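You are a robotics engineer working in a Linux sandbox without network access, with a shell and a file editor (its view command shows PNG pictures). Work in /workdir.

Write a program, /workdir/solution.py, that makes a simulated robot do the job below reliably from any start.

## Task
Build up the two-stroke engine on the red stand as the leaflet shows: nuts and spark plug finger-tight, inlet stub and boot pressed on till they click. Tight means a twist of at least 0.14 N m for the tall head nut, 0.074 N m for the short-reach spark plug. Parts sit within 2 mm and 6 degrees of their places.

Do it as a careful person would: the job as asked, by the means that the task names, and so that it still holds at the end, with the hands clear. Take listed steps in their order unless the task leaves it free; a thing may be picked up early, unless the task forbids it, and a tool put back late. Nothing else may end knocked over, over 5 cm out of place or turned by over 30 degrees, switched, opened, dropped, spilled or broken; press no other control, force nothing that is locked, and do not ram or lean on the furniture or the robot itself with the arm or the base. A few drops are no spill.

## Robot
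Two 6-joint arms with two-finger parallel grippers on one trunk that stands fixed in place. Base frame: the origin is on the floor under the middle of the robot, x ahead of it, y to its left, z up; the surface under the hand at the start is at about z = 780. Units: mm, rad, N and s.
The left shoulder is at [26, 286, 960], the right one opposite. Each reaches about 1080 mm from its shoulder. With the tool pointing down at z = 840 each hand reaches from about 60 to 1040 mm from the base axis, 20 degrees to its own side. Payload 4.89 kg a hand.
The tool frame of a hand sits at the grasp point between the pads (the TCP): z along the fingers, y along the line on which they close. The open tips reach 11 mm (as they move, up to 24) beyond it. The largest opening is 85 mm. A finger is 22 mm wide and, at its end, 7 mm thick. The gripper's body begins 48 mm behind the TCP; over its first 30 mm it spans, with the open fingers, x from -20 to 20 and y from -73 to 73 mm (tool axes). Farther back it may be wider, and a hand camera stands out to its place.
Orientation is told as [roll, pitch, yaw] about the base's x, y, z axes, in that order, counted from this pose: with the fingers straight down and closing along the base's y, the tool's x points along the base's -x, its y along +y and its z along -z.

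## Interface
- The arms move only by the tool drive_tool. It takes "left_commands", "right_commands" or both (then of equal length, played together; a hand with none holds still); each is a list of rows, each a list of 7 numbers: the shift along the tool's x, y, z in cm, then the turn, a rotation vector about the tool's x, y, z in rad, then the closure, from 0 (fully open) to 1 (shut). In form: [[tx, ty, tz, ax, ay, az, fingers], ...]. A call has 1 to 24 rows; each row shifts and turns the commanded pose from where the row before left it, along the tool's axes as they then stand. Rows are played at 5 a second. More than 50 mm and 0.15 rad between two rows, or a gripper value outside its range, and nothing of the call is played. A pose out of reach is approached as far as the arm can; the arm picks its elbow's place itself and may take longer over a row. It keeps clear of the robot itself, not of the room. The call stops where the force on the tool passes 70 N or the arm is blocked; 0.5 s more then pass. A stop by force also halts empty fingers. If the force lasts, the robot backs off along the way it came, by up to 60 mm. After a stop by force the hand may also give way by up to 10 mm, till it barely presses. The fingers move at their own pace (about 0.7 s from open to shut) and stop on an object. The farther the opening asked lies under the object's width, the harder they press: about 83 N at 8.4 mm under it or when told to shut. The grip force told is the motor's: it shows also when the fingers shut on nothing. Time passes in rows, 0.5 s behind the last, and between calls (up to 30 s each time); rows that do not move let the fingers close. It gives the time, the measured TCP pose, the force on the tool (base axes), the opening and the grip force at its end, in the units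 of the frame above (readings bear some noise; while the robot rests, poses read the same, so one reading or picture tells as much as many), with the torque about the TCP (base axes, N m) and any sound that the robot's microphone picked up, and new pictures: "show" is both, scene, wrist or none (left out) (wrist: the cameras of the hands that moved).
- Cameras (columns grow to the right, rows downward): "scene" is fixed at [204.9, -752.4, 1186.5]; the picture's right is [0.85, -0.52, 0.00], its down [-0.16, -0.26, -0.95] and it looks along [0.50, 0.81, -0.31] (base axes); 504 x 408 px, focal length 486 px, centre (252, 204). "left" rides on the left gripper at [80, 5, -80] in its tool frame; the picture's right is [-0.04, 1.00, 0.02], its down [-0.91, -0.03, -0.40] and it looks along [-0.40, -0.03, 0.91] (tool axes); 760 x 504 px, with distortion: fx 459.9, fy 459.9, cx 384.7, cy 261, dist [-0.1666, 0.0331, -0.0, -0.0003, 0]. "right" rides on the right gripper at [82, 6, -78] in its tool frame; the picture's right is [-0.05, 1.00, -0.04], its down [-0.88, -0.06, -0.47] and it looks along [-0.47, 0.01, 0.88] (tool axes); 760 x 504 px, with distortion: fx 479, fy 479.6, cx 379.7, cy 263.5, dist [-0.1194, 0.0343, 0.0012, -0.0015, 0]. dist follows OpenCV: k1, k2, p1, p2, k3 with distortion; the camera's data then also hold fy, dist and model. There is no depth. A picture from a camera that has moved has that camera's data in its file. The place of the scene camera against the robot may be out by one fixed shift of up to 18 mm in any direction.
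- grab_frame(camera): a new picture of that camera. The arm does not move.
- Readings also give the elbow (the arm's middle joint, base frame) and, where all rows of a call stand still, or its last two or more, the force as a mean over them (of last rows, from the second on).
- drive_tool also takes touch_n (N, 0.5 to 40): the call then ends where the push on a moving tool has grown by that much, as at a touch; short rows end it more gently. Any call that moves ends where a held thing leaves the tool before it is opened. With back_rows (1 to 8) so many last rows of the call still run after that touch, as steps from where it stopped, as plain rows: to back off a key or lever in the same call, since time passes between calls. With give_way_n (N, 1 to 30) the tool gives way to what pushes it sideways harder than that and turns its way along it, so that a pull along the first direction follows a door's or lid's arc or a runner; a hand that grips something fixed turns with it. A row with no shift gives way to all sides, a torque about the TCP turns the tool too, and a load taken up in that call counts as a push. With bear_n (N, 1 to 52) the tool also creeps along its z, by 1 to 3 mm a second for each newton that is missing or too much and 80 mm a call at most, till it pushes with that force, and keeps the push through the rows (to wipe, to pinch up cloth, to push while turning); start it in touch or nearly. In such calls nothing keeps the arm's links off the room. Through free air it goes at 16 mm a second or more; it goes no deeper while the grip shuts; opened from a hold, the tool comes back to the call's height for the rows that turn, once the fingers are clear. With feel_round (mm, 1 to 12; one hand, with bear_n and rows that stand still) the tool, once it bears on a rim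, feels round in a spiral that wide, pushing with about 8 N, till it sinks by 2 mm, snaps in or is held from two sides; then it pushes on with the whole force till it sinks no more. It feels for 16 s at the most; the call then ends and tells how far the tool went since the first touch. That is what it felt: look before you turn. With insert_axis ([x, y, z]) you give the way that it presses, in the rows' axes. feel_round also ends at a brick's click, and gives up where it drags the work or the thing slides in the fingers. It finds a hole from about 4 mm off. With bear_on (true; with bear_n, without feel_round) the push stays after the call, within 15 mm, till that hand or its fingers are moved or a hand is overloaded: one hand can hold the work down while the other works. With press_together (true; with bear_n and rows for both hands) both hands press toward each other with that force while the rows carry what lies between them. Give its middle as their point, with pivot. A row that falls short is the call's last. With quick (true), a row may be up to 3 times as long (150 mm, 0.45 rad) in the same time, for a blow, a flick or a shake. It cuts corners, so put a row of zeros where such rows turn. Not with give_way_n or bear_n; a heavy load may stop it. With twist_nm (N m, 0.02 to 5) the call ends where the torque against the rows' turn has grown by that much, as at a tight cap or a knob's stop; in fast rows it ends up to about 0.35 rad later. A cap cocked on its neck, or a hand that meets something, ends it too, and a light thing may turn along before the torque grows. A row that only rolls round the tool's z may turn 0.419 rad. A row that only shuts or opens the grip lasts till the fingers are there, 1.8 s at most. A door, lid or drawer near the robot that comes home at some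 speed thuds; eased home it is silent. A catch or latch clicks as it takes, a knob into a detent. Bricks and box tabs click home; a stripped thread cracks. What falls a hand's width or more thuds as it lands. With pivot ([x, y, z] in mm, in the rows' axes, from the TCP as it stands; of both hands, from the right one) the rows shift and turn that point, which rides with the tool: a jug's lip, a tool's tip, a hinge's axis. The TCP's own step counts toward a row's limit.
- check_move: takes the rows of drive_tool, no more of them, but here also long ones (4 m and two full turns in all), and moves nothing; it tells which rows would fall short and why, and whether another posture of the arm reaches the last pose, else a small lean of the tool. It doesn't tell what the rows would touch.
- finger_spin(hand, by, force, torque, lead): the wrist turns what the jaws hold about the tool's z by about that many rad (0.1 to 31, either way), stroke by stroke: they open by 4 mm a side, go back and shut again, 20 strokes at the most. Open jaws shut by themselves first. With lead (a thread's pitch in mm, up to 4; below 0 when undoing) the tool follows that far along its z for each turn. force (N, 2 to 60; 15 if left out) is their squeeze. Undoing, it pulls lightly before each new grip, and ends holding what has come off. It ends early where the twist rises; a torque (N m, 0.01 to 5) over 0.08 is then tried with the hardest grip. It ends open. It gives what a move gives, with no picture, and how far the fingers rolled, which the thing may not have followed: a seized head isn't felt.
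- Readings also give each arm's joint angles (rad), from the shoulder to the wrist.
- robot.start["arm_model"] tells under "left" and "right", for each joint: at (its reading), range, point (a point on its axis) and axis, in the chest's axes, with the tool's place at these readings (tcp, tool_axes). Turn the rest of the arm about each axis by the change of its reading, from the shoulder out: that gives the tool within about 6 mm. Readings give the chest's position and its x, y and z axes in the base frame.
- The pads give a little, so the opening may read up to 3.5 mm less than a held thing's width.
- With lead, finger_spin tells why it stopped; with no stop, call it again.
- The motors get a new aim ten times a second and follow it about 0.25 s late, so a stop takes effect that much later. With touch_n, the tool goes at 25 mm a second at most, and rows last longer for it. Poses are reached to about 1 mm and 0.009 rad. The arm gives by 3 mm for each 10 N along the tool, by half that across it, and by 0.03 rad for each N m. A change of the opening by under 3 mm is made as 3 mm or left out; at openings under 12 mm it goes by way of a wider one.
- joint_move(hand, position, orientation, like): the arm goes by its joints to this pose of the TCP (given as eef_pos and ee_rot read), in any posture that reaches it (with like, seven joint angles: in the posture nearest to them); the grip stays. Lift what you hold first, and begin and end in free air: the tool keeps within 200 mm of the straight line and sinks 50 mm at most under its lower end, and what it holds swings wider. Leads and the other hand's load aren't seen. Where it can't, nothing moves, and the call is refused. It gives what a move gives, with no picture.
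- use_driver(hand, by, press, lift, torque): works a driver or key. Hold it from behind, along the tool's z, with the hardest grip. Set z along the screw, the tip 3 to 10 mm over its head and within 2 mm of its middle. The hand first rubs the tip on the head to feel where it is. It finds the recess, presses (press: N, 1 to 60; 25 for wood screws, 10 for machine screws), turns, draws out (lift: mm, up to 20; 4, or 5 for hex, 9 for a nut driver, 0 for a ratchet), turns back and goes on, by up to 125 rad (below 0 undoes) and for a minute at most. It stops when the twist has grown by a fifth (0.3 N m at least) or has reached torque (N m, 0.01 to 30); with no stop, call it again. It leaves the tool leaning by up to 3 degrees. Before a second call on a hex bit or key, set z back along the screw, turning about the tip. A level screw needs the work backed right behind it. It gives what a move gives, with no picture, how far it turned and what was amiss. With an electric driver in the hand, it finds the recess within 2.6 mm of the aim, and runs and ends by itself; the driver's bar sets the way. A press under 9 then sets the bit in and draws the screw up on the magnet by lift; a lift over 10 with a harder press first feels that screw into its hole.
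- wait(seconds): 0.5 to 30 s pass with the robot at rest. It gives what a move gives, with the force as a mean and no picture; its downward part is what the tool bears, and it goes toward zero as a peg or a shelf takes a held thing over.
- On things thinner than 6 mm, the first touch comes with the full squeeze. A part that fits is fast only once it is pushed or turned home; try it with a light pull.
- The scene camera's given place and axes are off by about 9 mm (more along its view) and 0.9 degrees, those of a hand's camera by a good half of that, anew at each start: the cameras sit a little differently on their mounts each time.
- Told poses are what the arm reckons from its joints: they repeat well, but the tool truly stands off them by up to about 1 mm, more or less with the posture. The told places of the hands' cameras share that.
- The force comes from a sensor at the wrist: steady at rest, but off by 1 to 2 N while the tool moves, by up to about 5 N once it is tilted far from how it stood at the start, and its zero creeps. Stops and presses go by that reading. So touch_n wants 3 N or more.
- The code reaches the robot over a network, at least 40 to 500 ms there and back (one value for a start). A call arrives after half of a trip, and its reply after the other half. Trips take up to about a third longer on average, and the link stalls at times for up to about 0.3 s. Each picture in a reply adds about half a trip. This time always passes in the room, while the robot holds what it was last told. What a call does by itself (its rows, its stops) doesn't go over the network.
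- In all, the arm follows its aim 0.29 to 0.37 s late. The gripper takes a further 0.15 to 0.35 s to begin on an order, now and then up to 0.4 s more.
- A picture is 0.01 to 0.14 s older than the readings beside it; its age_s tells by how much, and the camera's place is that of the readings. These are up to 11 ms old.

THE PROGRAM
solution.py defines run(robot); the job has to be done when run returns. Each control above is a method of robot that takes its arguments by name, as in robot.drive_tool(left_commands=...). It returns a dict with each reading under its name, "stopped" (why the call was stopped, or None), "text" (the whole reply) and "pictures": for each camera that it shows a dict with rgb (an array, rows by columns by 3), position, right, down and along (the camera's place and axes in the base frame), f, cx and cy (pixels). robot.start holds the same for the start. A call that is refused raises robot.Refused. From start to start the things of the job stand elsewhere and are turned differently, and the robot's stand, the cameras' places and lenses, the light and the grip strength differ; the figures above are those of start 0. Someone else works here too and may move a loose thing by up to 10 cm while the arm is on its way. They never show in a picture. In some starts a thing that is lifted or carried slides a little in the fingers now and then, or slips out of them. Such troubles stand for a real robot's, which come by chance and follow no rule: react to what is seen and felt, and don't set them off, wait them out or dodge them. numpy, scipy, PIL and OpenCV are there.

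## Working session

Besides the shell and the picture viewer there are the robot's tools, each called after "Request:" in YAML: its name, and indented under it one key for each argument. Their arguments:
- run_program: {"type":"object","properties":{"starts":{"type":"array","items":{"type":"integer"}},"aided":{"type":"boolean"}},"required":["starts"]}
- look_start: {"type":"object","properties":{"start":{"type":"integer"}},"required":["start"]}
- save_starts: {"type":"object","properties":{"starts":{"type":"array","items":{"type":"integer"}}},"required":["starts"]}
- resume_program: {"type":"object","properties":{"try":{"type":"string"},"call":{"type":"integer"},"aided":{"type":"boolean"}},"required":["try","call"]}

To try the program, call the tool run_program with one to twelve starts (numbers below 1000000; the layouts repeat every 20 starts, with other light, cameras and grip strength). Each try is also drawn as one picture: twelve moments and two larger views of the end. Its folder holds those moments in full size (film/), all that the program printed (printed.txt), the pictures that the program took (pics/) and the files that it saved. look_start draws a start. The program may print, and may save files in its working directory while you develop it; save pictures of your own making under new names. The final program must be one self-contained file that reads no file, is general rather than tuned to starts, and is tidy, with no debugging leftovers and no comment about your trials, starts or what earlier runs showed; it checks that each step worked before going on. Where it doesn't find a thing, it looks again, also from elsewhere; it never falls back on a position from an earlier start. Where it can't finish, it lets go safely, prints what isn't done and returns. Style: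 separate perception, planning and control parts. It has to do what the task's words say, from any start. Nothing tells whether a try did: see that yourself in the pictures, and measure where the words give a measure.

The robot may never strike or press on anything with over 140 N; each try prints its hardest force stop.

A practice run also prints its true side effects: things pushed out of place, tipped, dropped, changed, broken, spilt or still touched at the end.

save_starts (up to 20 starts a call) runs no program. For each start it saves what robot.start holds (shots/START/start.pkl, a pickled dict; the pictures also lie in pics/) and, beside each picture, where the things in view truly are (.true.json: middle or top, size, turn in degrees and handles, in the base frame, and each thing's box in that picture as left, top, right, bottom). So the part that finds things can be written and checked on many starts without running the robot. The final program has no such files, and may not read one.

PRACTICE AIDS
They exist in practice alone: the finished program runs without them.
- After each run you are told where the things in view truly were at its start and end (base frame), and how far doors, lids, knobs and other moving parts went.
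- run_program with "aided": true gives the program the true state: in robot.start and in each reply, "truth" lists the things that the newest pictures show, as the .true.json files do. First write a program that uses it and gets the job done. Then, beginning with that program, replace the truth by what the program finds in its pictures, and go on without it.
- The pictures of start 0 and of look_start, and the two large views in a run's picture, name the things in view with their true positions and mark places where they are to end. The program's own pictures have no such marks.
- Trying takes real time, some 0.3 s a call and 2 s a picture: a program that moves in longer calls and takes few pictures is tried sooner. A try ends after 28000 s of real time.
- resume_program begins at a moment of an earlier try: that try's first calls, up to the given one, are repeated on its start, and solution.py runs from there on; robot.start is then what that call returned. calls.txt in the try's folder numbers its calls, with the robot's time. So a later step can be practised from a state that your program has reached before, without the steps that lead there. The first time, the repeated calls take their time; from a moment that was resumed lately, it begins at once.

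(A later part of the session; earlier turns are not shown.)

```bash
cd /workdir && cat src/c_shapes.py
```

```text
# =====================================================================================
# Perception: shapes of the parts, at nominal size, with the origin at the foot of the axis
# =====================================================================================

def disc(diameter, x=0.0, y=0.0, sides=None):
    sides = sides or int(np.clip(4 * round(diameter / 3), 16, 48))
    angles = (np.arange(sides) + 0.5) * 2 * np.pi / sides
    return np.c_[np.cos(angles), np.sin(angles)] * diameter / 2 / np.cos(np.pi / sides) + [x, y]


def slab(width, depth, radius=0.0, x=0.0, y=0.0):
    """Outline of a rectangle with rounded corners."""
    outline = []
    for k, corner in enumerate([(1, 1), (-1, 1), (-1, -1), (1, -1)]):
        angles = np.pi / 2 * (k + np.linspace(0, 1, 3 + int(radius / 3) if radius else 1))
        middle = np.multiply(corner, [width / 2 - radius, depth / 2 - radius])
        outline.append(middle + radius * np.c_[np.cos(angles), np.sin(angles)])
    return np.vstack(outline) + [x, y]


class Shape:
    """A body made of convex prisms, with the edges that a camera can see on it."""

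    def __init__(self, spacing=2.0, detail=50):
        self.spacing, self.detail = spacing, detail
        self.planes, self.corners = [], []
        self.edges = np.zeros((0, 4, 3))        # place, tangent and the two faces' normals
        self.sharp = np.zeros(0, bool)
        self.skin = np.zeros((0, 3))

    def _along(self, a, b):
        count = max(1, int(round(norm(b - a) / self.spacing)))
        return a + np.outer((np.arange(count) + 0.5) / count, b - a)

    def _edge(self, a, b, one, other, sharp):
        rows = [(p, unit(b - a), one, other) for p in self._along(a, b)]
        self.edges = np.concatenate([self.edges, rows])
        self.sharp = np.r_[self.sharp, [sharp] * len(rows)]

    def solid(self, outline, low, high, shows="top sides bottom", frame=Pose(np.zeros(3)), taper=1.0):
        """Adds a prism. `shows` names those of its edges that stand out in a picture."""
        middle = outline.mean(0)
        foot = frame(np.c_[outline, np.full(len(outline), low)])
        top = frame(np.c_[middle + (outline - middle) * taper, np.full(len(outline), high)])
        walls = unit(np.cross(np.roll(foot, -1, 0) - foot, top - foot))
        normals = np.vstack([walls, frame.axis, -frame.axis])
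        self.planes.append((normals, np.sum(normals * np.vstack([foot, top[0], foot[0]]), 1)))
        self.corners.append(np.vstack([foot, top]))
        for i, wall in enumerate(walls):
            j = (i + 1) % len(walls)
            lines = {"top": (top[i], top[j], frame.axis, True),
                     "bottom": (foot[i], foot[j], -frame.axis, True),
                     "sides": (foot[i], top[i], walls[i - 1], wall @ walls[i - 1] < 0.6)}
            for name, (a, b, beside, sharp) in lines.items():
                self.skin = np.vstack([self.skin, a, self._along(a, b)])
                if name in shows:
                    self._edge(a, b, wall, beside, sharp)
        return self

    def mark(self, outline, z, facing=1, frame=Pose(np.zeros(3))):
        """Adds an outline that lies in a face, such as the rim of a hole."""
        ring = frame(np.c_[outline, np.full(len(outline), z)])
        for a, b in zip(ring, np.roll(ring, -1, 0)):
            self._edge(a, b, facing * frame.axis, facing * frame.axis, True)
        return self

    def join(self, other, frame=Pose(np.zeros(3))):
        """Adds another shape of the same scale."""
        for normals, offsets in other.planes:
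            self.planes.append((normals @ frame.R.T, offsets + normals @ frame.R.T @ frame.p))
        self.corners += [frame(corners) for corners in other.corners]
        edges = other.edges @ frame.R.T
        edges[:, 0] += frame.p
        self.edges, self.sharp = np.concatenate([self.edges, edges]), np.r_[self.sharp, other.sharp]
        self.skin = np.vstack([self.skin, frame(other.skin)])
        return self

    def near(self, point, radius):
        """The same body, with only the edges round a point."""
        part, keep = copy(self), norm(self.edges[:, 0] - point) < radius
        part.edges, part.sharp = self.edges[keep], self.sharp[keep]
        return part

    def hides(self, points, eye, margin=-0.25):
        """Which points the body covers, seen from eye."""
        hidden = np.zeros(len(points), bool)
        sight = unit(eye - points)
        for normals, offsets in self.planes:
            rate = sight @ normals.T
            rate[np.abs(rate) < 1e-9] = 1e-9
            meet = (offsets + margin - points @ normals.T) / rate
            enter = np.where(rate < 0, meet, 0).max(1)
            hidden |= np.maximum(enter, 0) < np.where(rate > 0, meet, np.inf).min(1)
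        return hidden

    def outline_from(self, eye, most=2000):
        """Places and tangents of the edges that are visible from eye."""
        facing = np.einsum("nij,nj->ni", self.edges[:, 2:], eye - self.edges[:, 0]) > 0
        edges = self.edges[np.where(self.sharp, facing.any(1), facing[:, 0] != facing[:, 1])]
        edges = edges[np.linspace(0, len(edges) - 1, min(most, len(edges))).round().astype(int)]
        edges = edges[~self.hides(edges[:, 0], eye)]
        return edges[:, 0], edges[:, 1]

    def distance(self, points):
        """A lower bound of each point's distance from the body, below zero inside it."""
        return np.min([(points @ normals.T - offsets).max(-1) for normals, offsets in self.planes], 0)


STUDS = np.array([(-28.0, -28.0), (28.0, 28.0), (28.0, -28.0), (-28.0, 28.0)])   # dowels go on the first two
INLET = np.array([74.0, 0.0, 80.0])
BOARD_Z, DECK_Z, STUD_TOP_Z = 9.0, 92.0, 190.0
FACING_FRONT = Pose(np.zeros(3), turn([np.pi / 2, 0, 0]))


def crankcase_shape():
    shape = Shape(3.0, 130)
    shape.solid(slab(210, 150, 0, 14), 0, 12, "top")
    shape.solid(slab(82, 82, 13), 12, DECK_Z, "top").mark(disc(47.4), DECK_Z)
    shape.solid(disc(40), DECK_Z, 116.6, "top sides")
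    shape.solid(slab(44, 50, 1, INLET[0]), 25, INLET[2], "top").mark(slab(25.5, 31.5, 1, INLET[0]), INLET[2])
    shape.solid(slab(160, 50, 0, 25), 25, 56, "")
    shape.solid(disc(56, 0, 45), -66, -41, "", FACING_FRONT).solid(disc(13, 0, 45), 41, 66, "", FACING_FRONT)
    for k, (x, y) in enumerate(STUDS):
        shape.solid(disc(5.6, x, y), DECK_Z, 174, "sides").solid(disc(6, x, y), 174, STUD_TOP_Z, "top sides")
        if k < 2:
            shape.mark(disc(10.3, x, y), DECK_Z)
    return shape


def plate_shape(side, radius, height, hole, bore, bevel=0.0):
    shape = Shape().solid(slab(side, side, radius), 0, height - bevel, "top").mark(disc(bore), height)
    for x, y in STUDS:
        shape.mark(disc(hole, x, y), height)
    return shape


def barrel_shape():
    shape = plate_shape(84, 13, 79, 10.3, 40.4, 1.1)
    shape.solid(disc(27, 0, 37.5), 42, 55, "top sides", FACING_FRONT).mark(disc(20, 0, 37.5), 55, 1, FACING_FRONT)
    return shape.solid(slab(48, 14, 0, 0, 37.5), 50, 55, frame=FACING_FRONT)


def head_shape():
    shape = Shape().solid(slab(84, 84, 14), 0, 8, "top")
    for x, y in STUDS:
        shape.solid(disc(16, x, y), 8, 16, "top").mark(disc(7, x, y), 16)
    shape.solid(disc(23), 8, 11.2, "top").mark(disc(14.7), 11.2)
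    fins = [(25, x, y) for x in (-29, 29) for y in (-14, -7, 0, 7, 14)]
    fins += [(29, 0, side * y) for side in (-1, 1) for y in (21, 28, 35, 40.6)]
    for length, x, y in fins:
        shape.solid(slab(length, 2, 0, x, y), 8, 23.6, "top")
    return shape


def reed_shape():
    shape = Shape().solid(slab(40, 46, 5), 25, 29, "top bottom")
    shape.solid(disc(21.7), 29, 40, "top sides").mark(disc(17), 40)
    wedge = np.array([(-2.0, 0.0), (2.0, 0.0), (12.0, 25.0), (-12.0, 25.0)])
    return shape.solid(wedge, -15, 15, frame=FACING_FRONT)


def tube_shape(outer, inner, height, spacing):
    return Shape(spacing).solid(disc(outer), 0, height).mark(disc(inner), height).mark(disc(inner), 0, -1)


def nut_shape():
    shape = Shape(1.2).solid(disc(13.7), 0, 1.3).solid(disc(12, sides=6), 1.3, 19.6, "top sides")
    return shape.mark(disc(6), 20).mark(disc(7.1), 0, -1)


def plug_shape():
    shape = Shape(1.2).solid(disc(13.6), 0, 10.3, "sides bottom").solid(disc(19.2), 10.3, 18, "sides bottom")
    shape.solid(disc(20.6, sides=6), 18, 26).solid(disc(12.4), 26, 52, "sides")
    return shape.solid(disc(12.4), 52, 54, "sides", taper=0.55).solid(disc(6), 54, 61, "top sides")


def boot_shape():
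    shape = Shape().solid(disc(20.6), 0, 26, "sides bottom").mark(disc(13), 0, -1)
    shape.solid(disc(20.6), 26, 29, "sides", taper=0.87).solid(disc(18), 29, 42, "sides")
    return shape.solid(disc(18), 42, 44, "top sides", taper=0.83)


def stub_shape():
    return tube_shape(30.6, 22.4, 32, 2.0).solid(disc(30.7), 19.7, 27.1, "top bottom")


def tray_shape():
    """The board for the small parts, with its posts, pegs and nests."""
    shape = Shape(3.0, 120).solid(slab(229, 259), 0, BOARD_Z, "top")
    for x in (-84.5, -40.5, 3.5, 47.5):
        shape.solid(disc(11, x, -99), BOARD_Z, 18, "").solid(disc(4.5, x, -51.5), BOARD_Z, 16.5, "")
    for diameter, x, y, top in [(4, -84.5, -2, 15), (4, -40.5, -2, 15), (10, 73.5, 20, 18.5), (18, 0, 78, 14),
                                (24.5, 74, 88, 21.5)]:
        shape.solid(disc(diameter, x, y), BOARD_Z, top, "top")
    for side in (-1, 1):
        shape.solid(slab(6.5, 39.5, 0, -72 + side * 16.5, 78.5), BOARD_Z, 35.5, "top")
        shape.solid(slab(26.5, 6.5, 0, -72, 78.5 + side * 19), BOARD_Z, 28.5, "top")
    return shape


def rack_shape():
    """The board for the large parts. The origin is under the base gasket, and x points away from the head gasket."""
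    shape = Shape(3.0, 120).solid(slab(260, 283, 0, -70, 76.5), 0, BOARD_Z, "top")
    return shape.solid(slab(28, 84), BOARD_Z, 24, "").solid(slab(24, 84, 0, -135), BOARD_Z, 24, "")


@dataclass(eq=False)
class Kind:
    """What the things of one sort look like, and how they may be found."""
    name: str
    shape: Shape
    tint: tuple                 # redness and yellowness
    step: float                 # how finely it has to be searched for
    folds: int = 0              # into how many like sectors it parts round its axis; 0 if it is round
    tilts: tuple = (0,)         # degrees from upright at which it can rest
    perches: tuple = (0,)       # heights over the ground at which it rests
    twists: tuple = ()          # degrees round its axis that leave it looking nearly the same
    two_ended: bool = False     # whether it looks nearly the same end for end

    @cached_property
    def height(self):
        return self.shape.skin[:, 2].max()

    @cached_property
    def radius(self):
        return norm(self.shape.skin[:, :2]).max()

    @property
    def middle(self):
        return UP * self.height / 2


GREY, BRASS, WOOD = (0.02, 0.06), (0.2, 0.62), (0.2, 0.42)
CRANKCASE = Kind("crankcase", crankcase_shape(), (0.1, 0.1), 9, 1)
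TRAY = Kind("tray", tray_shape(), WOOD, 9, 2, twists=(180,))
RACK = Kind("rack", rack_shape(), WOOD, 9, 1)
REED = Kind("reed block", reed_shape(), GREY, 5, 2, (0, 72, 115), twists=(90,))
STUB = Kind("inlet stub", stub_shape(), (0.07, 0.13), 4, 0, (0, 90), two_ended=True)
DOWEL = Kind("dowel", tube_shape(9.7, 6.4, 14, 1.2), BRASS, 2.5, 0, (0, 90))
BASE_GASKET = Kind("base gasket", plate_shape(76, 10, 1.2, 10.6, 49), (-0.38, 0.11), 6, 4, perches=(5, 24))
BARREL = Kind("barrel", barrel_shape(), GREY, 6, 1, perches=(0, 9), twists=(90, 180, 270))
HEAD_GASKET = Kind("head gasket", plate_shape(76, 10, 0.8, 7, 41.5), (0.55, 0.62), 6, 4, perches=(5, 24))
HEAD = Kind("head", head_shape(), GREY, 5, 2, perches=(5, 20), twists=(90,))
WASHER = Kind("washer", Shape(1.2).solid(disc(15), 0, 1.6, "top").mark(disc(6.8), 1.6), GREY, 3, perches=(0, 9))
NUT = Kind("nut", nut_shape(), BRASS, 3, 0, (0, 90), twists=(30,), two_ended=True)
PLUG = Kind("spark plug", plug_shape(), GREY, 4, 0, (0, 90), twists=(30,), two_ended=True)
BOOT = Kind("boot", boot_shape(), (1.45, 0.55), 4, 0, (0, 90), two_ended=True)


@dataclass(eq=False)
class Thing:
    kind: Kind
    pose: Pose
    score: float = 0.0          # how well the pictures bear it out

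    @property
    def middle(self):
        return self.pose(self.kind.middle)


OPEN = 85.0


def tip_reach(width):
    """How far the fingertips stand out beyond the TCP at this opening."""
    return np.interp(width, [0, 8, 15, 30, 50, 70, 85], [23.8, 24.2, 24.2, 23.4, 20.7, 16.2, 10.6])


def finger_boxes(width):
    """The finger on the tool's +y side, as boxes of (half width, y from, y to, z from, z to)."""
    face, tip = width / 2, tip_reach(width)
    return [(11, face, face + 7.5, tip - 38, tip), (8, face + 7, face + 14, tip - 38, tip - 4),
            (14, face + 3, face + 31, tip - 62, tip - 38), (20, 0, face + 31, -78, -48)]


def mask_hand(view, tool, width):
    """Marks the part of the picture that the fingers cover."""
    for half, near, far, back, tip in finger_boxes(width)[:3]:
        corners = np.array([(x, y, z) for x in (-half, half) for y in (near, far) for z in (back, tip)])
        for side in (1, -1):
            pixels = view.project(tool(corners * [1, side, 1]))
            cv2.fillConvexPoly(view.free, cv2.convexHull(pixels.round().astype(np.int32)), 0)
    view.free = cv2.erode(view.free, np.ones((7, 7)))
```

Request:
run_program:
  starts: [2,3]
  aided: true

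```text
start 2: the program ran to its end; ended at 1204 s after 584 calls; force stops 0; side effects: none; picture: runs/020_start2/film.png
truly, at the start (base frame, mm): reed valve block middle [485.0, -211.0, 817.0], turned -2.0 degrees; green base gasket middle [404.0, 149.0, 809.0], turned -88.0 degrees; finned cylinder barrel middle [543.0, 155.0, 837.0], turned -88.0 degrees; copper head gasket middle [399.0, 279.0, 809.0], turned -58.0 degrees; cylinder head middle [553.0, 284.0, 817.0], turned -125.0 degrees; hollow dowel middle [504.0, -393.0, 803.0], turned 127.0 degrees; head washer middle [395.0, -225.0, 806.0], turned 78.0 degrees; hollow dowel middle [584.0, -401.0, 803.0], turned -56.0 degrees; head washer middle [399.0, -272.0, 806.0], turned -63.0 degrees; head washer middle [403.0, -318.0, 806.0], turned -92.0 degrees; head washer middle [407.0, -365.0, 806.0], turned -86.0 degrees; rubber inlet stub middle [457.0, -403.0, 813.0], turned -166.0 degrees; tall head nut middle [538.0, -300.0, 803.0], turned 19.0 degrees; tall head nut middle [385.0, -318.0, 803.0], turned 58.0 degrees; tall head nut middle [549.0, -370.0, 803.0], turned -113.0 degrees; tall head nut middle [535.0, -207.0, 803.0], turned -90.0 degrees
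truly, at the end (base frame, mm): reed valve block middle [475.0, -122.0, 866.0], turned 93.0 degrees; finned cylinder barrel middle [478.0, -42.0, 914.0], turned 92.0 degrees; cylinder head middle [472.0, -42.0, 970.0], turned 93.0 degrees; head washer middle [443.0, -74.0, 978.0], turned 94.0 degrees; head washer middle [440.0, -14.0, 978.0], turned -32.0 degrees; head washer middle [500.0, -11.0, 978.0], turned -63.0 degrees; head washer middle [503.0, -71.0, 978.0], turned -55.0 degrees; rubber inlet stub middle [475.0, -122.0, 893.0], turned -37.0 degrees; tall head nut middle [478.0, 34.0, 806.0], turned 166.0 degrees; tall head nut middle [409.0, -493.0, 793.0], turned 83.0 degrees; tall head nut middle [527.0, 34.0, 806.0], turned 101.0 degrees; tall head nut middle [500.0, 53.0, 810.0], turned -65.0 degrees; short-reach spark plug middle [600.0, -330.0, 807.0], turned -102.0 degrees; spark plug boot middle [487.0, -337.0, 807.0], turned -163.0 degrees
      1055 heard: thud
      1070 to6 d[ -0.2   0.8 -14.8] F[ 0.2  0.2 -1.4] Tz0.02 w22.0/0  
  the nut is not on its thread
    follow [-0.01 -0.04 -0.  ] 0.17
    seat #114 0.10 [0.18 0.08 8.99] y34.3 t0.0
    plan DETOUR nut [ 384. -318.  803.] 4.1/1.9 a1.57 h10 p1 s0 E open 8.0 fall 0.0
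    again #115 0.40 [ 6.   -2.14  0.  ] 1 deg
  the nut has moved
    plan DETOUR nut [ 390. -320.  803.] 4.2/2.0 a1.57 h10 p-2.5 s0 E open 8.0 fall 0.0
    again #116 0.39 [ 0.21 -0.49  0.  ] 2 deg
      1112 to4 d[-0.1 -1.7 -8.6] F[ 0.6 -0.5 -1.5] Tz0.01 w29.3/0  
    hand #117 0.37 [ 0.36  0.41 -0.  ] [ 0.  -0.   0.1] w21.5/34
      1122 to4 d[ -0.1   0.3 -19.7] F[ 0.5  0.6 -1.5] Tz0.03 w21.5/34 STOP 
    plan seat [ 416. -496.  793.] 0.0/0.0 a1.07 h13 p1 s0 open 8.0 fall 0.0
    again #118 0.53 [-0.51  5.2   0.  ] 1 deg
  the nut has moved
    plan seat [ 416. -491.  793.] 0.0/0.0 a1.07 h13 p1 s0 open 8.0 fall 0.0
    again #119 0.46 [ 0.25 -5.44  0.  ] 0 deg
  the nut has moved
    plan seat [ 416. -497.  793.] 0.0/0.0 a1.07 h13 p1 s0 open 8.0 fall 0.0
    again #120 0.49 [0.  5.3 0. ] 0 deg
  the nut has moved
    plan seat [ 416. -491.  793.] 0.0/0.0 a1.07 h13 p1 s0 open 8.0 fall 0.0
    again #121 0.47 [-0.01 -5.24  0.  ] 1 deg
  the nut has moved
    plan seat [ 416. -496.  793.] 0.0/0.0 a1.07 h13 p1 s0 open 8.0 fall 0.0
    again #122 0.50 [ 0.2  -0.05  0.  ] 1 deg
      1147 to4 d[ -0.4   0.6 -14.7] F[ 0.8 -0.8 -0.5] Tz-0.02 w22.9/0  
      1148 to4 d[ 0.   0.  -0.4] F[ 0.6 -0.7 -0.2] Tz-0.03 w22.9/0  
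    hand #123 0.33 [-0.06 -0.06 -0.03] [-0.2  0.   0.3] w14.8/27
    hand #124 0.38 [ 0.31 -0.06  0.17] [-0.1 -0.   0.3] w14.8/26
    follow [-0.04  0.05 -0.  ] -0.00
      1165 to4.5 d[ 0.2 -0.8 -1.9] F[ 1.1  0.  -0.9] Tz0.09 w14.8/25 STOP 
      1166 be8 d[ 1.2  1.2 -1.7] F[-4.2 -4.   1.1] Tz0.06 w12.8/21  
      1168 to4.5 d[ 0.   0.  -0.1] F[-0.9 -2.4  0.5] Tz0.07 w12.8/21 STOP 
      1169 be8 d[0. 0. 0.] F[-5.2 -7.   1.4] Tz0.04 w12.8/21  
      1175 be8,fe3 d[ 0.3 -0.1  0. ] F[-0.3 -0.7  0.3] Tz0.10 w12.8/20 stopped in row 3 (right hand): it sank and bears again, or is held from two sides; the commanded pose is now t 
    lower aim [1.06 0.33] left 4.2 meets 5.1 fall 0.0
  the nut does not go on
      1185 to4 d[  0.    0.1 -21.2] F[ 0.  -1.3  0.5] Tz-0.06 w12.8/21  
    follow [ 0.12 -0.12 -0.  ] -0.13
    seat #126 0.10 [0.26 0.08 8.59] y32.9 t0.0
Stopped: the nut does not get onto its seat. Not done: nut, nut, nut, nut, spark plug, boot.
END real 2389

start 3: the program ran to its end; ended at 561 s after 251 calls; force stops 0; side effects: none; picture: runs/020_start3/film.png
truly, at the start (base frame, mm): reed valve block middle [725.0, -139.0, 791.0], turned 132.0 degrees; green base gasket middle [596.0, 234.0, 795.0], turned -93.0 degrees; finned cylinder barrel middle [775.0, 234.0, 818.0], turned -143.0 degrees; copper head gasket middle [604.0, 350.0, 795.0], turned -89.0 degrees; cylinder head middle [736.0, 358.0, 802.0], turned -81.0 degrees; hollow dowel middle [763.0, -300.0, 787.0], turned 176.0 degrees; head washer middle [547.0, -185.0, 790.0], turned -74.0 degrees; hollow dowel middle [575.0, -180.0, 787.0], turned -83.0 degrees; head washer middle [548.0, -227.0, 790.0], turned 96.0 degrees; head washer middle [548.0, -268.0,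 790.0], turned 87.0 degrees; head washer middle [548.0, -309.0, 790.0], turned 113.0 degrees; rubber inlet stub middle [722.0, -291.0, 796.0], turned 72.0 degrees; tall head nut middle [685.0, -362.0, 787.0], turned 113.0 degrees; tall head nut middle [505.0, -352.0, 778.0], turned 175.0 degrees; tall head nut middle [670.0, -260.0, 787.0], turned 77.0 degrees; tall head nut middle [525.0, -202.0, 787.0], turned 48.0 degrees
truly, at the end (base frame, mm): reed valve block middle [672.0, -48.0, 843.0], turned -96.0 degrees; green base gasket middle [596.0, 234.0, 795.0], turned -93.0 degrees; finned cylinder barrel middle [775.0, 234.0, 818.0], turned -143.0 degrees; copper head gasket middle [604.0, 350.0, 795.0], turned -89.0 degrees; cylinder head middle [736.0, 358.0, 802.0], turned -81.0 degrees; hollow dowel middle [657.0, 50.0, 861.0], turned 123.0 degrees; head washer middle [547.0, -185.0, 790.0], turned -74.0 degrees; hollow dowel middle [704.0, -8.0, 861.0], turned 15.0 degrees; head washer middle [548.0, -227.0, 790.0], turned 96.0 degrees; head washer middle [548.0, -268.0, 790.0], turned 87.0 degrees; head washer middle [548.0, -309.0, 790.0], turned 113.0 degrees; rubber inlet stub middle [672.0, -48.0, 867.0], turned 142.0 degrees; tall head nut middle [685.0, -362.0, 787.0], turned 113.0 degrees; tall head nut middle [505.0, -352.0, 778.0], turned 175.0 degrees; tall head nut middle [670.0, -260.0, 787.0], turned 77.0 degrees; tall head nut middle [525.0, -202.0, 787.0], turned 48.0 degrees
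 -2.4 -1.4] Tz0.05 w9.2/30 STOP 
      305 be8 d[-0.7  1.3 -2.5] F[ 5.2 -6.   0.7] Tz-0.02 w9.2/30  
      307 to4.5 d[-0.8  0.9 -2.4] F[ 2.9 -1.4 -1.5] Tz0.01 w9.2/30 STOP 
      308 be8 d[-0.8  1.7 -3.9] F[ 5.4 -5.7  0.4] Tz-0.01 w9.2/30  
      310 to4.5 d[-0.1  0.7 -3.6] F[ 2.2 -3.  -1.1] Tz0.02 w9.2/30 STOP 
      311 be8 d[-0.9  0.8 -1.8] F[ 4.9 -6.   1.4] Tz-0.02 w9.2/29  
    lower aim [0.14 0.19] left 39.5 meets 97.1 fall 0.0
    follow [-3.42  1.69  0.  ] 0.77
    seat #39 0.12 [ 0.09 -0.83 11.98] y-0.0 t0.0
  search do36
  search do47
    plan seat [704.  -8. 865.] 22.0/20.2 a0.50 h10.5 p2.5 s4 open 8.0 fall 11.3
    again #48 0.66 [ 1.52 -3.01  0.  ] 0 deg
      380 to4 d[ -0.4   0.5 -91.9] F[0.3 1.  0.1] Tz0.10 w17.6/0  
    hand #49 0.02 [-0.01 -0.    0.  ] [0. 0. 0.] w5.6/27
    hand #50 0.05 [ 0.   -0.04 -0.  ] [-0.  0. -0.] w5.6/27
    follow [0. 0. 0.] 0.00
      391 to4.5 d[ 0.3  0.  -9. ] F[  0.5   0.  -18.5] Tz0.07 w5.6/27  
      394 to4.5 d[ -0.1   0.3 -51.5] F[  0.   -0.2 -16.9] Tz0.08 w5.6/27 STOP 
      396 be8 d[-0.8  1.4 -3.7] F[  1.6  -1.9 -12.7] Tz0.11 w5.6/27  
      398 to4.5 d[ -0.6   0.8 -25.2] F[  0.6  -1.1 -12.4] Tz0.05 w5.6/27 STOP 
    lower aim [0.08 0.27] left 10.2 meets 97.1 fall 11.3
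    follow [ 0.42 -0.76  0.  ] -2.14
    seat #52 0.05 [ 1.71 -0.23  4.89] y0.0 t0.0
  search do37
    plan seat [ 722. -331.  795.] 5.8/1.0 a1.25 h9 p1.5 s0 open 8.0 fall 28.5
    again #57 0.23 [-0.19 -0.2   0.  ] 5 deg
  the dowel is gone from its place
  search do34
  search do35
  search do49
    plan seat [656.  50. 865.] 1.1/0.6 a0.50 h10.5 p2.5 s4 open 8.0 fall 0.0
    again #70 0.39 [0.34 0.02 0.  ] 0 deg
      507 to4 d[ -0.1   0.  -78. ] F[-0.1 -1.8  1.4] Tz-0.04 w16.7/0 STOP 
      508 to4 d[0.1 0.1 0. ] F[-0.3 -1.3  0.9] Tz-0.02 w16.7/0 STOP 
  the fingers don't get down to the dowel
    follow [0. 0. 0.] 0.00
    seat #72 0.05 [1.38 0.06 3.21] y-0.0 t0.0
    plan seat [657.  50. 865.] 1.1/0.6 a0.50 h10.5 p2.5 s4 open 8.0 fall 0.0
    again #73 0.38 [-0.08 -0.05  0.  ] 0 deg
      539 to4 d[  1.7  -0.6 -77.6] F[-0.1 -1.4  1.3] Tz-0.04 w17.6/0 STOP 
      541 to4 d[0. 0. 0.] F[-0.1 -1.2  0.8] Tz-0.03 w17.6/0 STOP 
  the fingers don't get down to the dowel
    follow [-0.35  0.44  0.  ] -2.26
    seat #75 0.04 [ 1.86 -0.22  5.43] y-0.0 t0.0
Stopped: the dowel does not get onto its seat. Not done: dowel, base gasket, barrel, head gasket, head, washer, washer, washer, washer, nut, nut, nut, nut, spark plug, boot.
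END real 602
```

```bash
cd /workdir; cut -c1-150 runs/020_start2/printed.txt | head -230
```

```text
  engine 0.74 [470.4  -39.29 780.  ] y-87.1 t0.0 s 1.0672
  cal 5 422 0.23 [ -1.02   4.06 -23.43] [ -3.29 -10.42   6.16]
  engine 0.76 [470.59 -43.22 780.3 ] y-87.6 t0.0 s 1.1326
  cal 10 879 0.27 [-1.62  1.82 -5.42] [-3.4  -9.08  5.72]
  engine 0.75 [470.78 -43.23 785.56] y-87.6 t0.0 s 1.0708
  search wa87 wa86 wa86 wa86 in76 re75 do74 do68 bo68 nu58 nu56 nu56 nu55 sp51
  cal 9 2159 0.15 [ 1.94 -1.5  -5.56] [5.92 1.63 3.86]
  search he95 ba94 ba84 he65
STEP 0 reed block t 113 call 42 real 135
    plan seat [ 484. -212.  817.] 0.0/0.0 a0.00 h33 p2.5 s0 open 8.0 fall 0.0
    again #20 0.71 [0.27 0.21 0.  ] 0 deg
      149 to4 d[ -0.1   0.4 -13.9] F[-0.2  0.3 -0.3] Tz0.01 w31.3/0  
      153  d[-0.1  0.1 38.2] F[-0.3  0.4  0.1] Tz-0.02 w16.5/0 stopped in row 5 (right hand): the held thing left the tool; the commanded pose is now 
  the reed block slipped out
    follow [0.21 0.62 0.  ] 0.04
    seat #22 0.24 [ 0.02  0.7  -1.74] y0.3 t0.0
  search re73
    plan seat [ 485. -211.  817.] 0.0/0.0 a0.00 h33 p2.5 s0 open 8.0 fall 0.0
    again #27 0.69 [0.29 0.25 0.  ] 0 deg
      188 to4 d[ -0.1  -0.1 -14.3] F[0.  0.4 0.2] Tz0.01 w30.7/0  
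    hand #28 0.67 [-0.05  0.02 -0.  ] [ 0.  -0.  -0.1] w23.2/21
    hand #29 0.72 [0.42 0.18 0.  ] [ 0. -0.  0.] w23.2/20
    follow [-0.07 -0.22  0.  ] 0.01
      200 to4.5 d[ 0.1 -0.3 -8.9] F[-0.1  0.1 -0.8] Tz0.01 w23.2/20  
      202 to4.5 d[  0.5   0.4 -15.2] F[ 0.3  0.2 -0.9] Tz-0.01 w23.2/20 STOP 
      204 be8 d[-0.3 -0.7 -4.8] F[0.2 0.6 0.8] Tz0.02 w23.2/20  
    lower aim [0.04 0.2 ] left 0.6 meets 26.8 fall 0.0
    follow [0.   0.08 0.  ] -0.01
    seat #31 0.74 [0.13 0.38 0.19] y0.0 t0.3
reed block: on
STEP 1 inlet stub t 212 call 86 real 227
    plan seat [ 456. -404.  812.] 0.0/0.0 a0.00 h17 p5 s0 open 8.0 fall 0.0
    again #32 0.61 [0.53 0.17 0.  ] 0 deg
      223 to4 d[ -0.4   0.2 -23.9] F[-0.3  0.2  0.5] Tz0.00 w40.3/0  
    hand #33 0.61 [ 0.11  0.36 -0.  ] [0. 0. 0.] w30.7/7
      231  d[ 14.  221.4  87.8] F[-0.4  0.  -0.3] Tz0.01 w28.4/0 stopped in row 19 (right hand): the held thing left the tool; the commanded pose is n
  stopped in row 19 (right hand): the held thing left the tool; the commanded pose is now the measured one
    follow [ 0.12 -0.13 -0.  ] 0.03
    seat #35 0.09 [-0.17  0.04  6.88] y-0.0 t0.0
  search in74
    plan seat [ 469. -221.  813.] 0.0/0.0 a0.00 h17 p5 s0 open 8.0 fall 0.0
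    again #40 0.60 [0.16 0.23 0.  ] 0 deg
      268 to4 d[ -1.1  -0.3 -23.2] F[ 0.2 -0.2  0.2] Tz0.00 w40.3/0  
    hand #41 0.59 [-0.14  0.28  0.  ] [-0.  0. -0.] w30.7/6
    hand #42 0.64 [-0.23 -0.41  0.  ] [-0.  0.  0.] w32.5/11
    follow [ 0.08  0.09 -0.  ] -0.05
      282 to4.5 d[-0.1  0.4 -8.9] F[-0.1  0.1 -0.1] Tz0.00 w32.8/15  
      284 to4.5 d[ 0.3  0.  -4.1] F[0.1 0.1 0.8] Tz0.00 w32.8/15 STOP 
    lower aim [-0.08 -0.59] left 0.4 meets 10.4 fall 0.0
      296 to5 d[ -0.8   0.4 -12.5] F[-0.7 -0.1  1.2] Tz-0.01 w21.2/0 STOP 
      299 be18 d[ 0.1  0.1 -0.2] F[-2.2  0.4 19.2] Tz0.00 w21.5/1  
      301 be36 d[ 0.1 -0.1 -0.2] F[-5.5 -1.5 36. ] Tz-0.01 w22.0/3  
      303 be52 d[-0.4  0.  -0.8] F[-10.8  -2.5  53.3] Tz-0.01 w22.9/5  heard: snap
      304  d[-0.2 -0.6  6.7] F[ 0.  -0.1 -0.5] Tz0.00 w21.2/0 stopped in row 2 (right hand): the held thing left the tool; the commanded pose is now t
    follow [-0.17 -0.24 -0.  ] 0.01
    seat #44 0.66 [ 0.06 -0.56  0.49] y-0.0 t0.3
inlet stub: on
STEP 2 dowel t 311 call 142 real 334
    plan seat [ 504. -394.  803.] 0.4/0.0 a0.50 h10.5 p2.5 s4 open 8.0 fall 0.0
    again #45 0.72 [1.11 0.06 0.  ] 0 deg
      321 to4 d[  0.    0.2 -11.2] F[-0.3  0.8 -0.7] Tz-0.04 w18.8/0  
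    hand #46 0.79 [-0.19  0.06  0.1 ] [0. 0. 0.] w10.4/21
    hand #47 0.65 [-0.65 -0.08  0.35] [0. 0. 0.] w10.4/20
    follow [ 0.3  -0.35 -0.  ] 0.01
      335 to4.5 d[ 0.7 -0.2 -3.7] F[-0.2  1.1 -0.5] Tz-0.06 w10.4/21 STOP 
      337 be8 d[ 1.2 -1.3 -6.5] F[-3.4  4.7  1.5] Tz-0.06 w10.4/20  
      339 to4.5 d[ 0.  -0.4 -8.2] F[-1.8  3.2 -1.6] Tz-0.05 w10.4/20 STOP 
      340 be8 d[ 0.2  0.4 -0.5] F[-8.5  4.3  3.7] Tz-0.06 w10.4/21  
      345 be8,fe3 d[ -0.3  -0.1 -16.4] F[ 0.3  1.3 -1. ] Tz-0.06 w10.4/21 stopped in row 3 (right hand): it sank and bears again, or is held from two 
      348 to4.5 d[ -0.1  -0.1 -38.5] F[ 0.4  1.2 -0.7] Tz-0.10 w10.4/21 STOP 
      350 be8 d[ 0.1  0.  -2.9] F[-5.7  7.   1.3] Tz-0.08 w10.4/20  
      351 to4.5 d[ 0.5 -0.5 -2.1] F[-1.4  2.7 -1.8] Tz-0.08 w10.4/20 STOP 
      353 be8 d[ 0.2  0.1 -0.3] F[-7.4  6.5  2.6] Tz-0.08 w10.4/21  
      361 be8,fe3 d[ -0.2   0.3 -30.1] F[-1.1  1.7 -0.4] Tz-0.05 w10.4/20 stopped in row 3 (right hand): it sank and bears again, or is held from two 
      362 to4.5 d[-0.1  0.3 -3.7] F[0.3 0.9 0. ] Tz-0.07 w10.4/20 STOP 
    lower aim [-0.09  0.32] left -0.2 meets 110.3 fall 0.0
    follow [-0.37  0.09 -0.  ] 0.11
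    seat #49 0.72 [0.36 0.01 0.3 ] y-0.0 t0.0
dowel: on
STEP 3 dowel t 376 call 171 real 417
    plan seat [ 583. -402.  803.] 0.5/0.0 a0.50 h10.5 p2.5 s4 open 8.0 fall 0.0
    again #50 0.78 [1.32 0.36 0.  ] 0 deg
      387 to4 d[ -0.1   0.  -10.2] F[ 0.   0.9 -0.6] Tz-0.06 w18.8/0  
    hand #51 0.81 [ 0.28  0.2  -0.15] [0. 0. 0.] w10.4/20
    hand #52 0.75 [-0.44 -0.11  0.24] [-0.  0. -0.] w10.4/21
    follow [-0.26  0.36 -0.  ] -0.02
      404 to4.5 d[-0.7  0.6 -3.6] F[-0.2 -0.4  0.7] Tz-0.07 w10.4/20 STOP 
      406 be8 d[-0.6  0.7 -4.7] F[ 1.2 -3.3  0.9] Tz-0.08 w10.4/20  
      407 to4.5 d[ 0.   0.  -6.9] F[ 2.2 -3.4 -0.2] Tz-0.10 w10.4/20 STOP 
      409 be8 d[ 0.3  0.3 -0.4] F[ 1.5 -8.5  2.5] Tz-0.07 w10.4/20  
      413 be8,fe3 d[ -0.3  -0.4 -13.1] F[ 0.2 -1.6  0.6] Tz-0.07 w10.4/21 stopped in row 3 (right hand): it sank and bears again, or is held from two 
      417 to4.5 d[  0.   -0.6 -83.9] F[ 0.3 -1.2  1.2] Tz-0.02 w10.4/21 STOP 
    lower aim [ 0.2  -0.13] left -0.0 meets 110.3 fall 0.0
    follow [ 0.34 -0.57 -0.  ] -0.22
    seat #53 0.70 [-0.26 -0.23 -0.19] y-0.0 t0.0
dowel: on
STEP 4 base gasket t 426 call 198 real 478
    plan seat [404. 149. 809.] 2.3/0.0 a0.00 h0 p3.5 s0 open 3.6 fall 16.5
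    again #54 0.82 [0.36 0.07 0.  ] 0 deg
      439 to4 d[ 0.2  0.4 -8.1] F[-0.7 -0.1 -0.5] Tz0.02 w85.3/0  
    light w 81.4 asked 80.4 reads 81.2 f 2.8
    hand #55 0.67 [0.27 0.22 0.  ] [ 0.  -0.  -0.1] w81.2/3
    hand #56 0.69 [-0.08 -0.08 -0.  ] [-0.   0.  -0.1] w81.2/3
    follow [-0.17  0.34 -0.  ] 0.02
      478 to4.5 d[ 0.2 -0.1 -8.9] F[ 0.3 -0.5  0. ] Tz0.01 w81.2/3  
      482 to4.5 d[ -0.9   0.2 -81.2] F[ 0.1 -0.8 -0.4] Tz0.00 w81.2/2  
    lower aim [ 0.6  -0.18] left 17.3 meets 104.9 fall 16.5
    follow [ 0.41 -0.45 -0.  ] 0.14
    seat #57 0.73 [-0.43 -0.55  0.93] y0.8 t0.1
base gasket: on
STEP 5 barrel t 489 call 234 real 546
    plan seat [550. 155. 837.] 0.1/0.1 a0.00 h59 p4 s0 open 8.0 fall 0.0
    again #58 0.61 [-0.38  0.8   0.  ] 0 deg
      501 to4 d[  0.3  -0.2 -26.3] F[-0.2  0.3  0.6] Tz0.01 w34.5/0  
    hand #59 0.43 [ 0.19  0.37 -0.  ] [ 0.  0. -0.] w25.2/33
    hand #60 0.42 [ 0.11 -0.16  0.  ] [ 0.   0.  -0.1] w25.2/34
    follow [-0.02  0.17 -0.  ] 0.00
      520 to4.5 d[-0.3  0.1 -8.6] F[  0.    0.  -10.1] Tz-0.01 w25.2/34  
      525 to4.5 d[  0.3   0.2 -96.7] F[ -0.5   0.1 -10. ] Tz-0.02 w25.2/34 STOP 
    lower aim [-0.65 -0.32] left 0.8 meets 103.7 fall 0.0
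    follow [-0.15  0.48 -0.  ] -0.02
    seat #62 0.59 [ 0.32 -0.13  0.74] y-0.5 t0.2
barrel: on
STEP 6 head gasket t 535 call 258 real 603
    plan seat [399. 279. 809.] 1.0/0.8 a0.00 h0 p3 s0 open 3.6 fall 1.4
    again #63 0.82 [0.02 0.3  0.  ] 0 deg
      542 to4 d[-0.4  0.7 -7.8] F[0.7 0.4 0.5] Tz0.00 w85.3/0  
    hand #64 0.72 [ 0.18  0.18 -0.  ] [-0.  -0.  -0.1] w81.2/19
    hand #65 0.72 [-0.27  0.11  0.  ] [-0.  -0.  -0.2] w81.2/19
    follow [ 0.1 -0.  -0. ] 0.01
      556 to4.5 d[ 0.1 -0.2 -9.6] F[ 0.7 -0.5 -0.3] Tz-0.02 w81.2/18  
      558 to4.5 d[ -0.3   0.6 -21.3] F[0.9 0.5 0.4] Tz0.03 w81.2/18 STOP 
      559 be8 d[ 0.  -0.1 -0.1] F[0.1 1.6 6.7] Tz0.01 w81.2/19  
      564 be8,fe3 d[-0.2 -0.7  0. ] F[0.  0.1 0.2] Tz0.09 w81.2/19 stopped in row 3 (left hand): it sank and bears again, or is held from two sides; t
    lower aim [ 0.28 -0.02] left 4.9 meets 33.0 fall 1.4
    follow [-0.4   0.07 -0.  ] 0.20
    seat #67 0.88 [ 0.47 -0.1   0.95] y-0.7 t0.1
head gasket: on
STEP 7 head t 576 call 279 real 705
    plan seat [553. 284. 817.] 0.1/0.0 a0.00 h17 p4 s0 open 8.0 fall 0.0
    again #68 0.44 [0.05 0.58 0.  ] 0 deg
      587 to4 d[ -0.7   0.4 -14.6] F[0.4 0.4 0. ] Tz0.00 w33.1/0  
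    hand #69 0.41 [ 0.1  -0.28  0.  ] [-0.  -0.   1.1] w24.9/28
    hand #70 0.43 [0.09 0.08 0.  ] [ 0.  -0.   0.1] w24.9/28
    follow [-0.06 -0.04 -0.  ] 0.01
      603 to4.5 d[ 0.  -0.4 -3.6] F[ 0.3 -0.4 -4.3] Tz-0.01 w24.9/28 STOP 
      605 be8 d[-0.1  0.  -3.7] F[-1.1 -2.7 -3.7] Tz-0.09 w24.9/28  
      606 to4.5 d[ 0.1 -0.2 -7.1] F[-1.6 -2.6 -5.9] Tz-0.08 w24.9/28 STOP 
      608 be8 d[ -0.2   0.1 -13. ] F[-1.9 -3.5 -4. ] Tz-0.08 w24.9/28  
      609 to4.5 d[ 0.  -0.1 -5.3] F[-1.2 -0.1 -5.1] Tz-0.05 w24.9/28 STOP 
      611 be8 d[ 0.1  0.  -0.6] F[-1.4 -3.   3.8] Tz-0.08 w24.9/28  
    lower aim [-0.18 -0.1 ] left 0.8 meets 32.1 fall 0.0
    follow [ 0.41 -0.23 -0.  ] -0.24
    seat #72 0.57 [ 0.37 -0.11  0.76] y1.0 t0.1
head: on
STEP 8 washer t 621 call 305 real 821
    plan seat [ 398. -272.  806.] 1.6/0.3 a0.00 h0 p2 s0 open 8.0 fall 10.6
    again #73 0.70 [0.23 0.25 0.  ] 0 deg
      639 to4 d[ 0.7 -0.5 -7.2] F[-0.5 -0.4 -0.8] Tz-0.01 w24.4/0  
    hand #74 0.65 [-0.42  0.22 -0.  ] [ 0. -0.  0.] w15.9/20
    hand #75 0.61 [ 0.06 -0.12  0.  ] [ 0. -0.  0.] w15.9/20
    follow [-0.06  0.01 -0.  ] -0.13
      650 to4.5 d[-0.2 -0.2 -6.1] F[-0.8 -0.4  0.1] Tz-0.01 w15.9/20  
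    lower aim [ 0.   -0.13] left 11.5 meets 15.0 fall 10.6
    follow [-0.26 -0.21 -0.  ] 0.10
    seat #77 0.56 [-0.08  0.21  1.33] y-0.0 t0.0
washer: on
STEP 9 washer t 660 call 326 real 878
    plan seat [ 406. -365.  806.] 1.6/0.3 a0.00 h0 p2 s0 open 8.0 fall 10.7
    again #78 0.70 [0.49 0.2  0.  ] 0 deg
      673 to4 d[ 1.   0.5 -8.1] F[-0.3 -0.3  0.3] Tz0.00 w24.4/0  
    hand #79 0.68 [-0.14 -0.08 -0.  ] [-0.  0.  0.] w15.7/20
    hand #80 0.64 [0.05 0.38 0.  ] [-0.  0. -0.] w15.7/20
    follow [ 0.14  0.27 -0.  ] -0.06
      688 to4.5 d[ 0.3  0.6 -5.4] F[-0.2  0.2 -0.8] Tz-0.01 w15.7/20  
    lower aim [-0.16 -0.6 ] left 11.7 meets 15.0 fall 10.7
    follow [ 0.01  0.05 -0.  ] 0.06
    seat #82 0.59 [0.01 0.57 1.35] y-0.0 t0.0
washer: on
STEP 10 washer t 698 call 349 real 925
    plan seat [ 394. -225.  806.] 1.6/0.3 a0.00 h0 p2 s0 open 8.0 fall 10.7
    again #83 0.70 [ 0.73 -0.01  0.  ] 0 deg
      710 to4 d[ 0.6 -0.5 -6.6] F[-0.4  0.4 -0.6] Tz0.00 w24.1/0  
    hand #84 0.60 [ 0.91  0.31 -0.  ] [-0.  0.  0.] w15.9/20
    hand #85 0.58 [-0.   -0.13  0.  ] [-0. -0. -0.] w15.9/20
    follow [ 0.09  0.1  -0.  ] -0.05
      723 to4.5 d[-0.3 -0.3 -6.6] F[-0.4 -0.9 -0.2] Tz0.00 w15.9/20  
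    lower aim [0.35 0.72] left 11.0 meets 15.0 fall 10.7
    follow [-0.18 -0.3  -0.  ] -0.03
    seat #87 0.58 [-0.    0.62  1.23] y0.0 t0.0
washer: on
STEP 11 washer t 734 call 372 real 989
    plan seat [ 402. -318.  806.] 2.1/0.8 a0.00 h0 p2 s4 open 8.0 fall 10.6
    again #88 0.75 [ 1.17 -0.79  0.  ] 0 deg
      746 to4 d[ -1.1   0.9 -10.6] F[ 0.  -0.1 -1.2] Tz0.01 w24.4/0  
    hand #89 0.68 [ 0.01 -0.17 -0.  ] [ 0.  0. -0.] w15.9/20
    hand #90 0.68 [ 0.07  0.06 -0.  ] [ 0.  0. -0.] w15.9/20
    follow [-0.06  0.29 -0.  ] -0.02
      759 to4.5 d[ 0.2  0.1 -5.8] F[-0.6 -0.1 -0.9] Tz0.01 w15.9/20  
    lower aim [-0.18 -0.16] left 11.3 meets 15.0 fall 10.6
    follow [ 0.01 -0.33 -0.  ] 0.16
    seat #92 0.62 [-0.07  0.42  1.87] y0.0 t0.0
washer: on
STEP 12 nut t 769 call 392 real 1051
    plan seat [ 537. -301.  803.] 0.3/0.3 a1.07 h13 p1 s0 open 8.0 fall 0.0
    again #93 0.39 [ 3.97 -4.77  0.  ] 1 deg
  the nut has moved
    plan seat [ 541. -306.  803.] 2.8/2.8 a1.07 h13 p1 s0 open 4.0 fall 0.0
    again #94 0.44 [-2.73  4.91  0.  ] 5 deg
  the nut has moved
    plan seat [ 539. -301.  803.] 0.3/0.3 a1.07 h13 p1 s0 open 8.0 fall 0.0
    again #95 0.43 [ 3.51 -5.93  0.  ] 4 deg
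  the nut has moved
    plan seat [ 535. -207.  803.] 3.0/3.0 a1.07 h13 p1 s0 open 4.0 fall 0.0
    again #96 0.53 [-6.09 -1.36  0.  ] 1 deg
  the nut has moved
    plan seat [ 528. -209.  803.] 0.5/0.5 a1.07 h13 p1 s0 open 8.0 fall 0.0
    again #97 0.51 [-0.2   0.17  0.  ] 0 deg
      802 to4 d[ -1.5  -0.1 -16.8] F[ 0.3 -1.1 -0.6] Tz0.02 w23.2/0  
    hand #98 0.38 [ 0.22 -0.03  0.12] [ 0. -0. -0.] w15.1/26
    hand #99 0.38 [0.71 0.06 0.38] [-0. -0.  0.] w15.1/25
    follow [-0.03  0.07 -0.  ] 0.01
      821 to4.5 d[ 0.5 -0.6 -3.1] F[ 1.1 -0.3 -0.6] Tz0.09 w14.8/24 STOP 
      822 be8 d[ 1.4  1.2 -1.4] F[-5.1 -7.   0.5] Tz0.06 w14.8/25  
      839 be8,fe3 d[ 4.8  1.9 -0.7] F[-1.9 -5.6  3.9] Tz-0.02 w12.8/19  
      841 to4.5 d[-0.2  0.3 -0.1] F[ 0.6 -3.8 -0.5] Tz-0.01 w12.8/20 STOP 
      842 be8 d[0.3 0.  0. ] F[-3.4 -8.6  2.2] Tz-0.03 w12.8/19  
      858 be8,fe3 d[ 54.7  38.2 -15.2] F[ 0.8 -0.1 -0.7] Tz0.09 w12.8/20  
    lower aim [-0.51  0.48] left -12.4 meets 5.1 fall 0.0
      859 heard: thud
```

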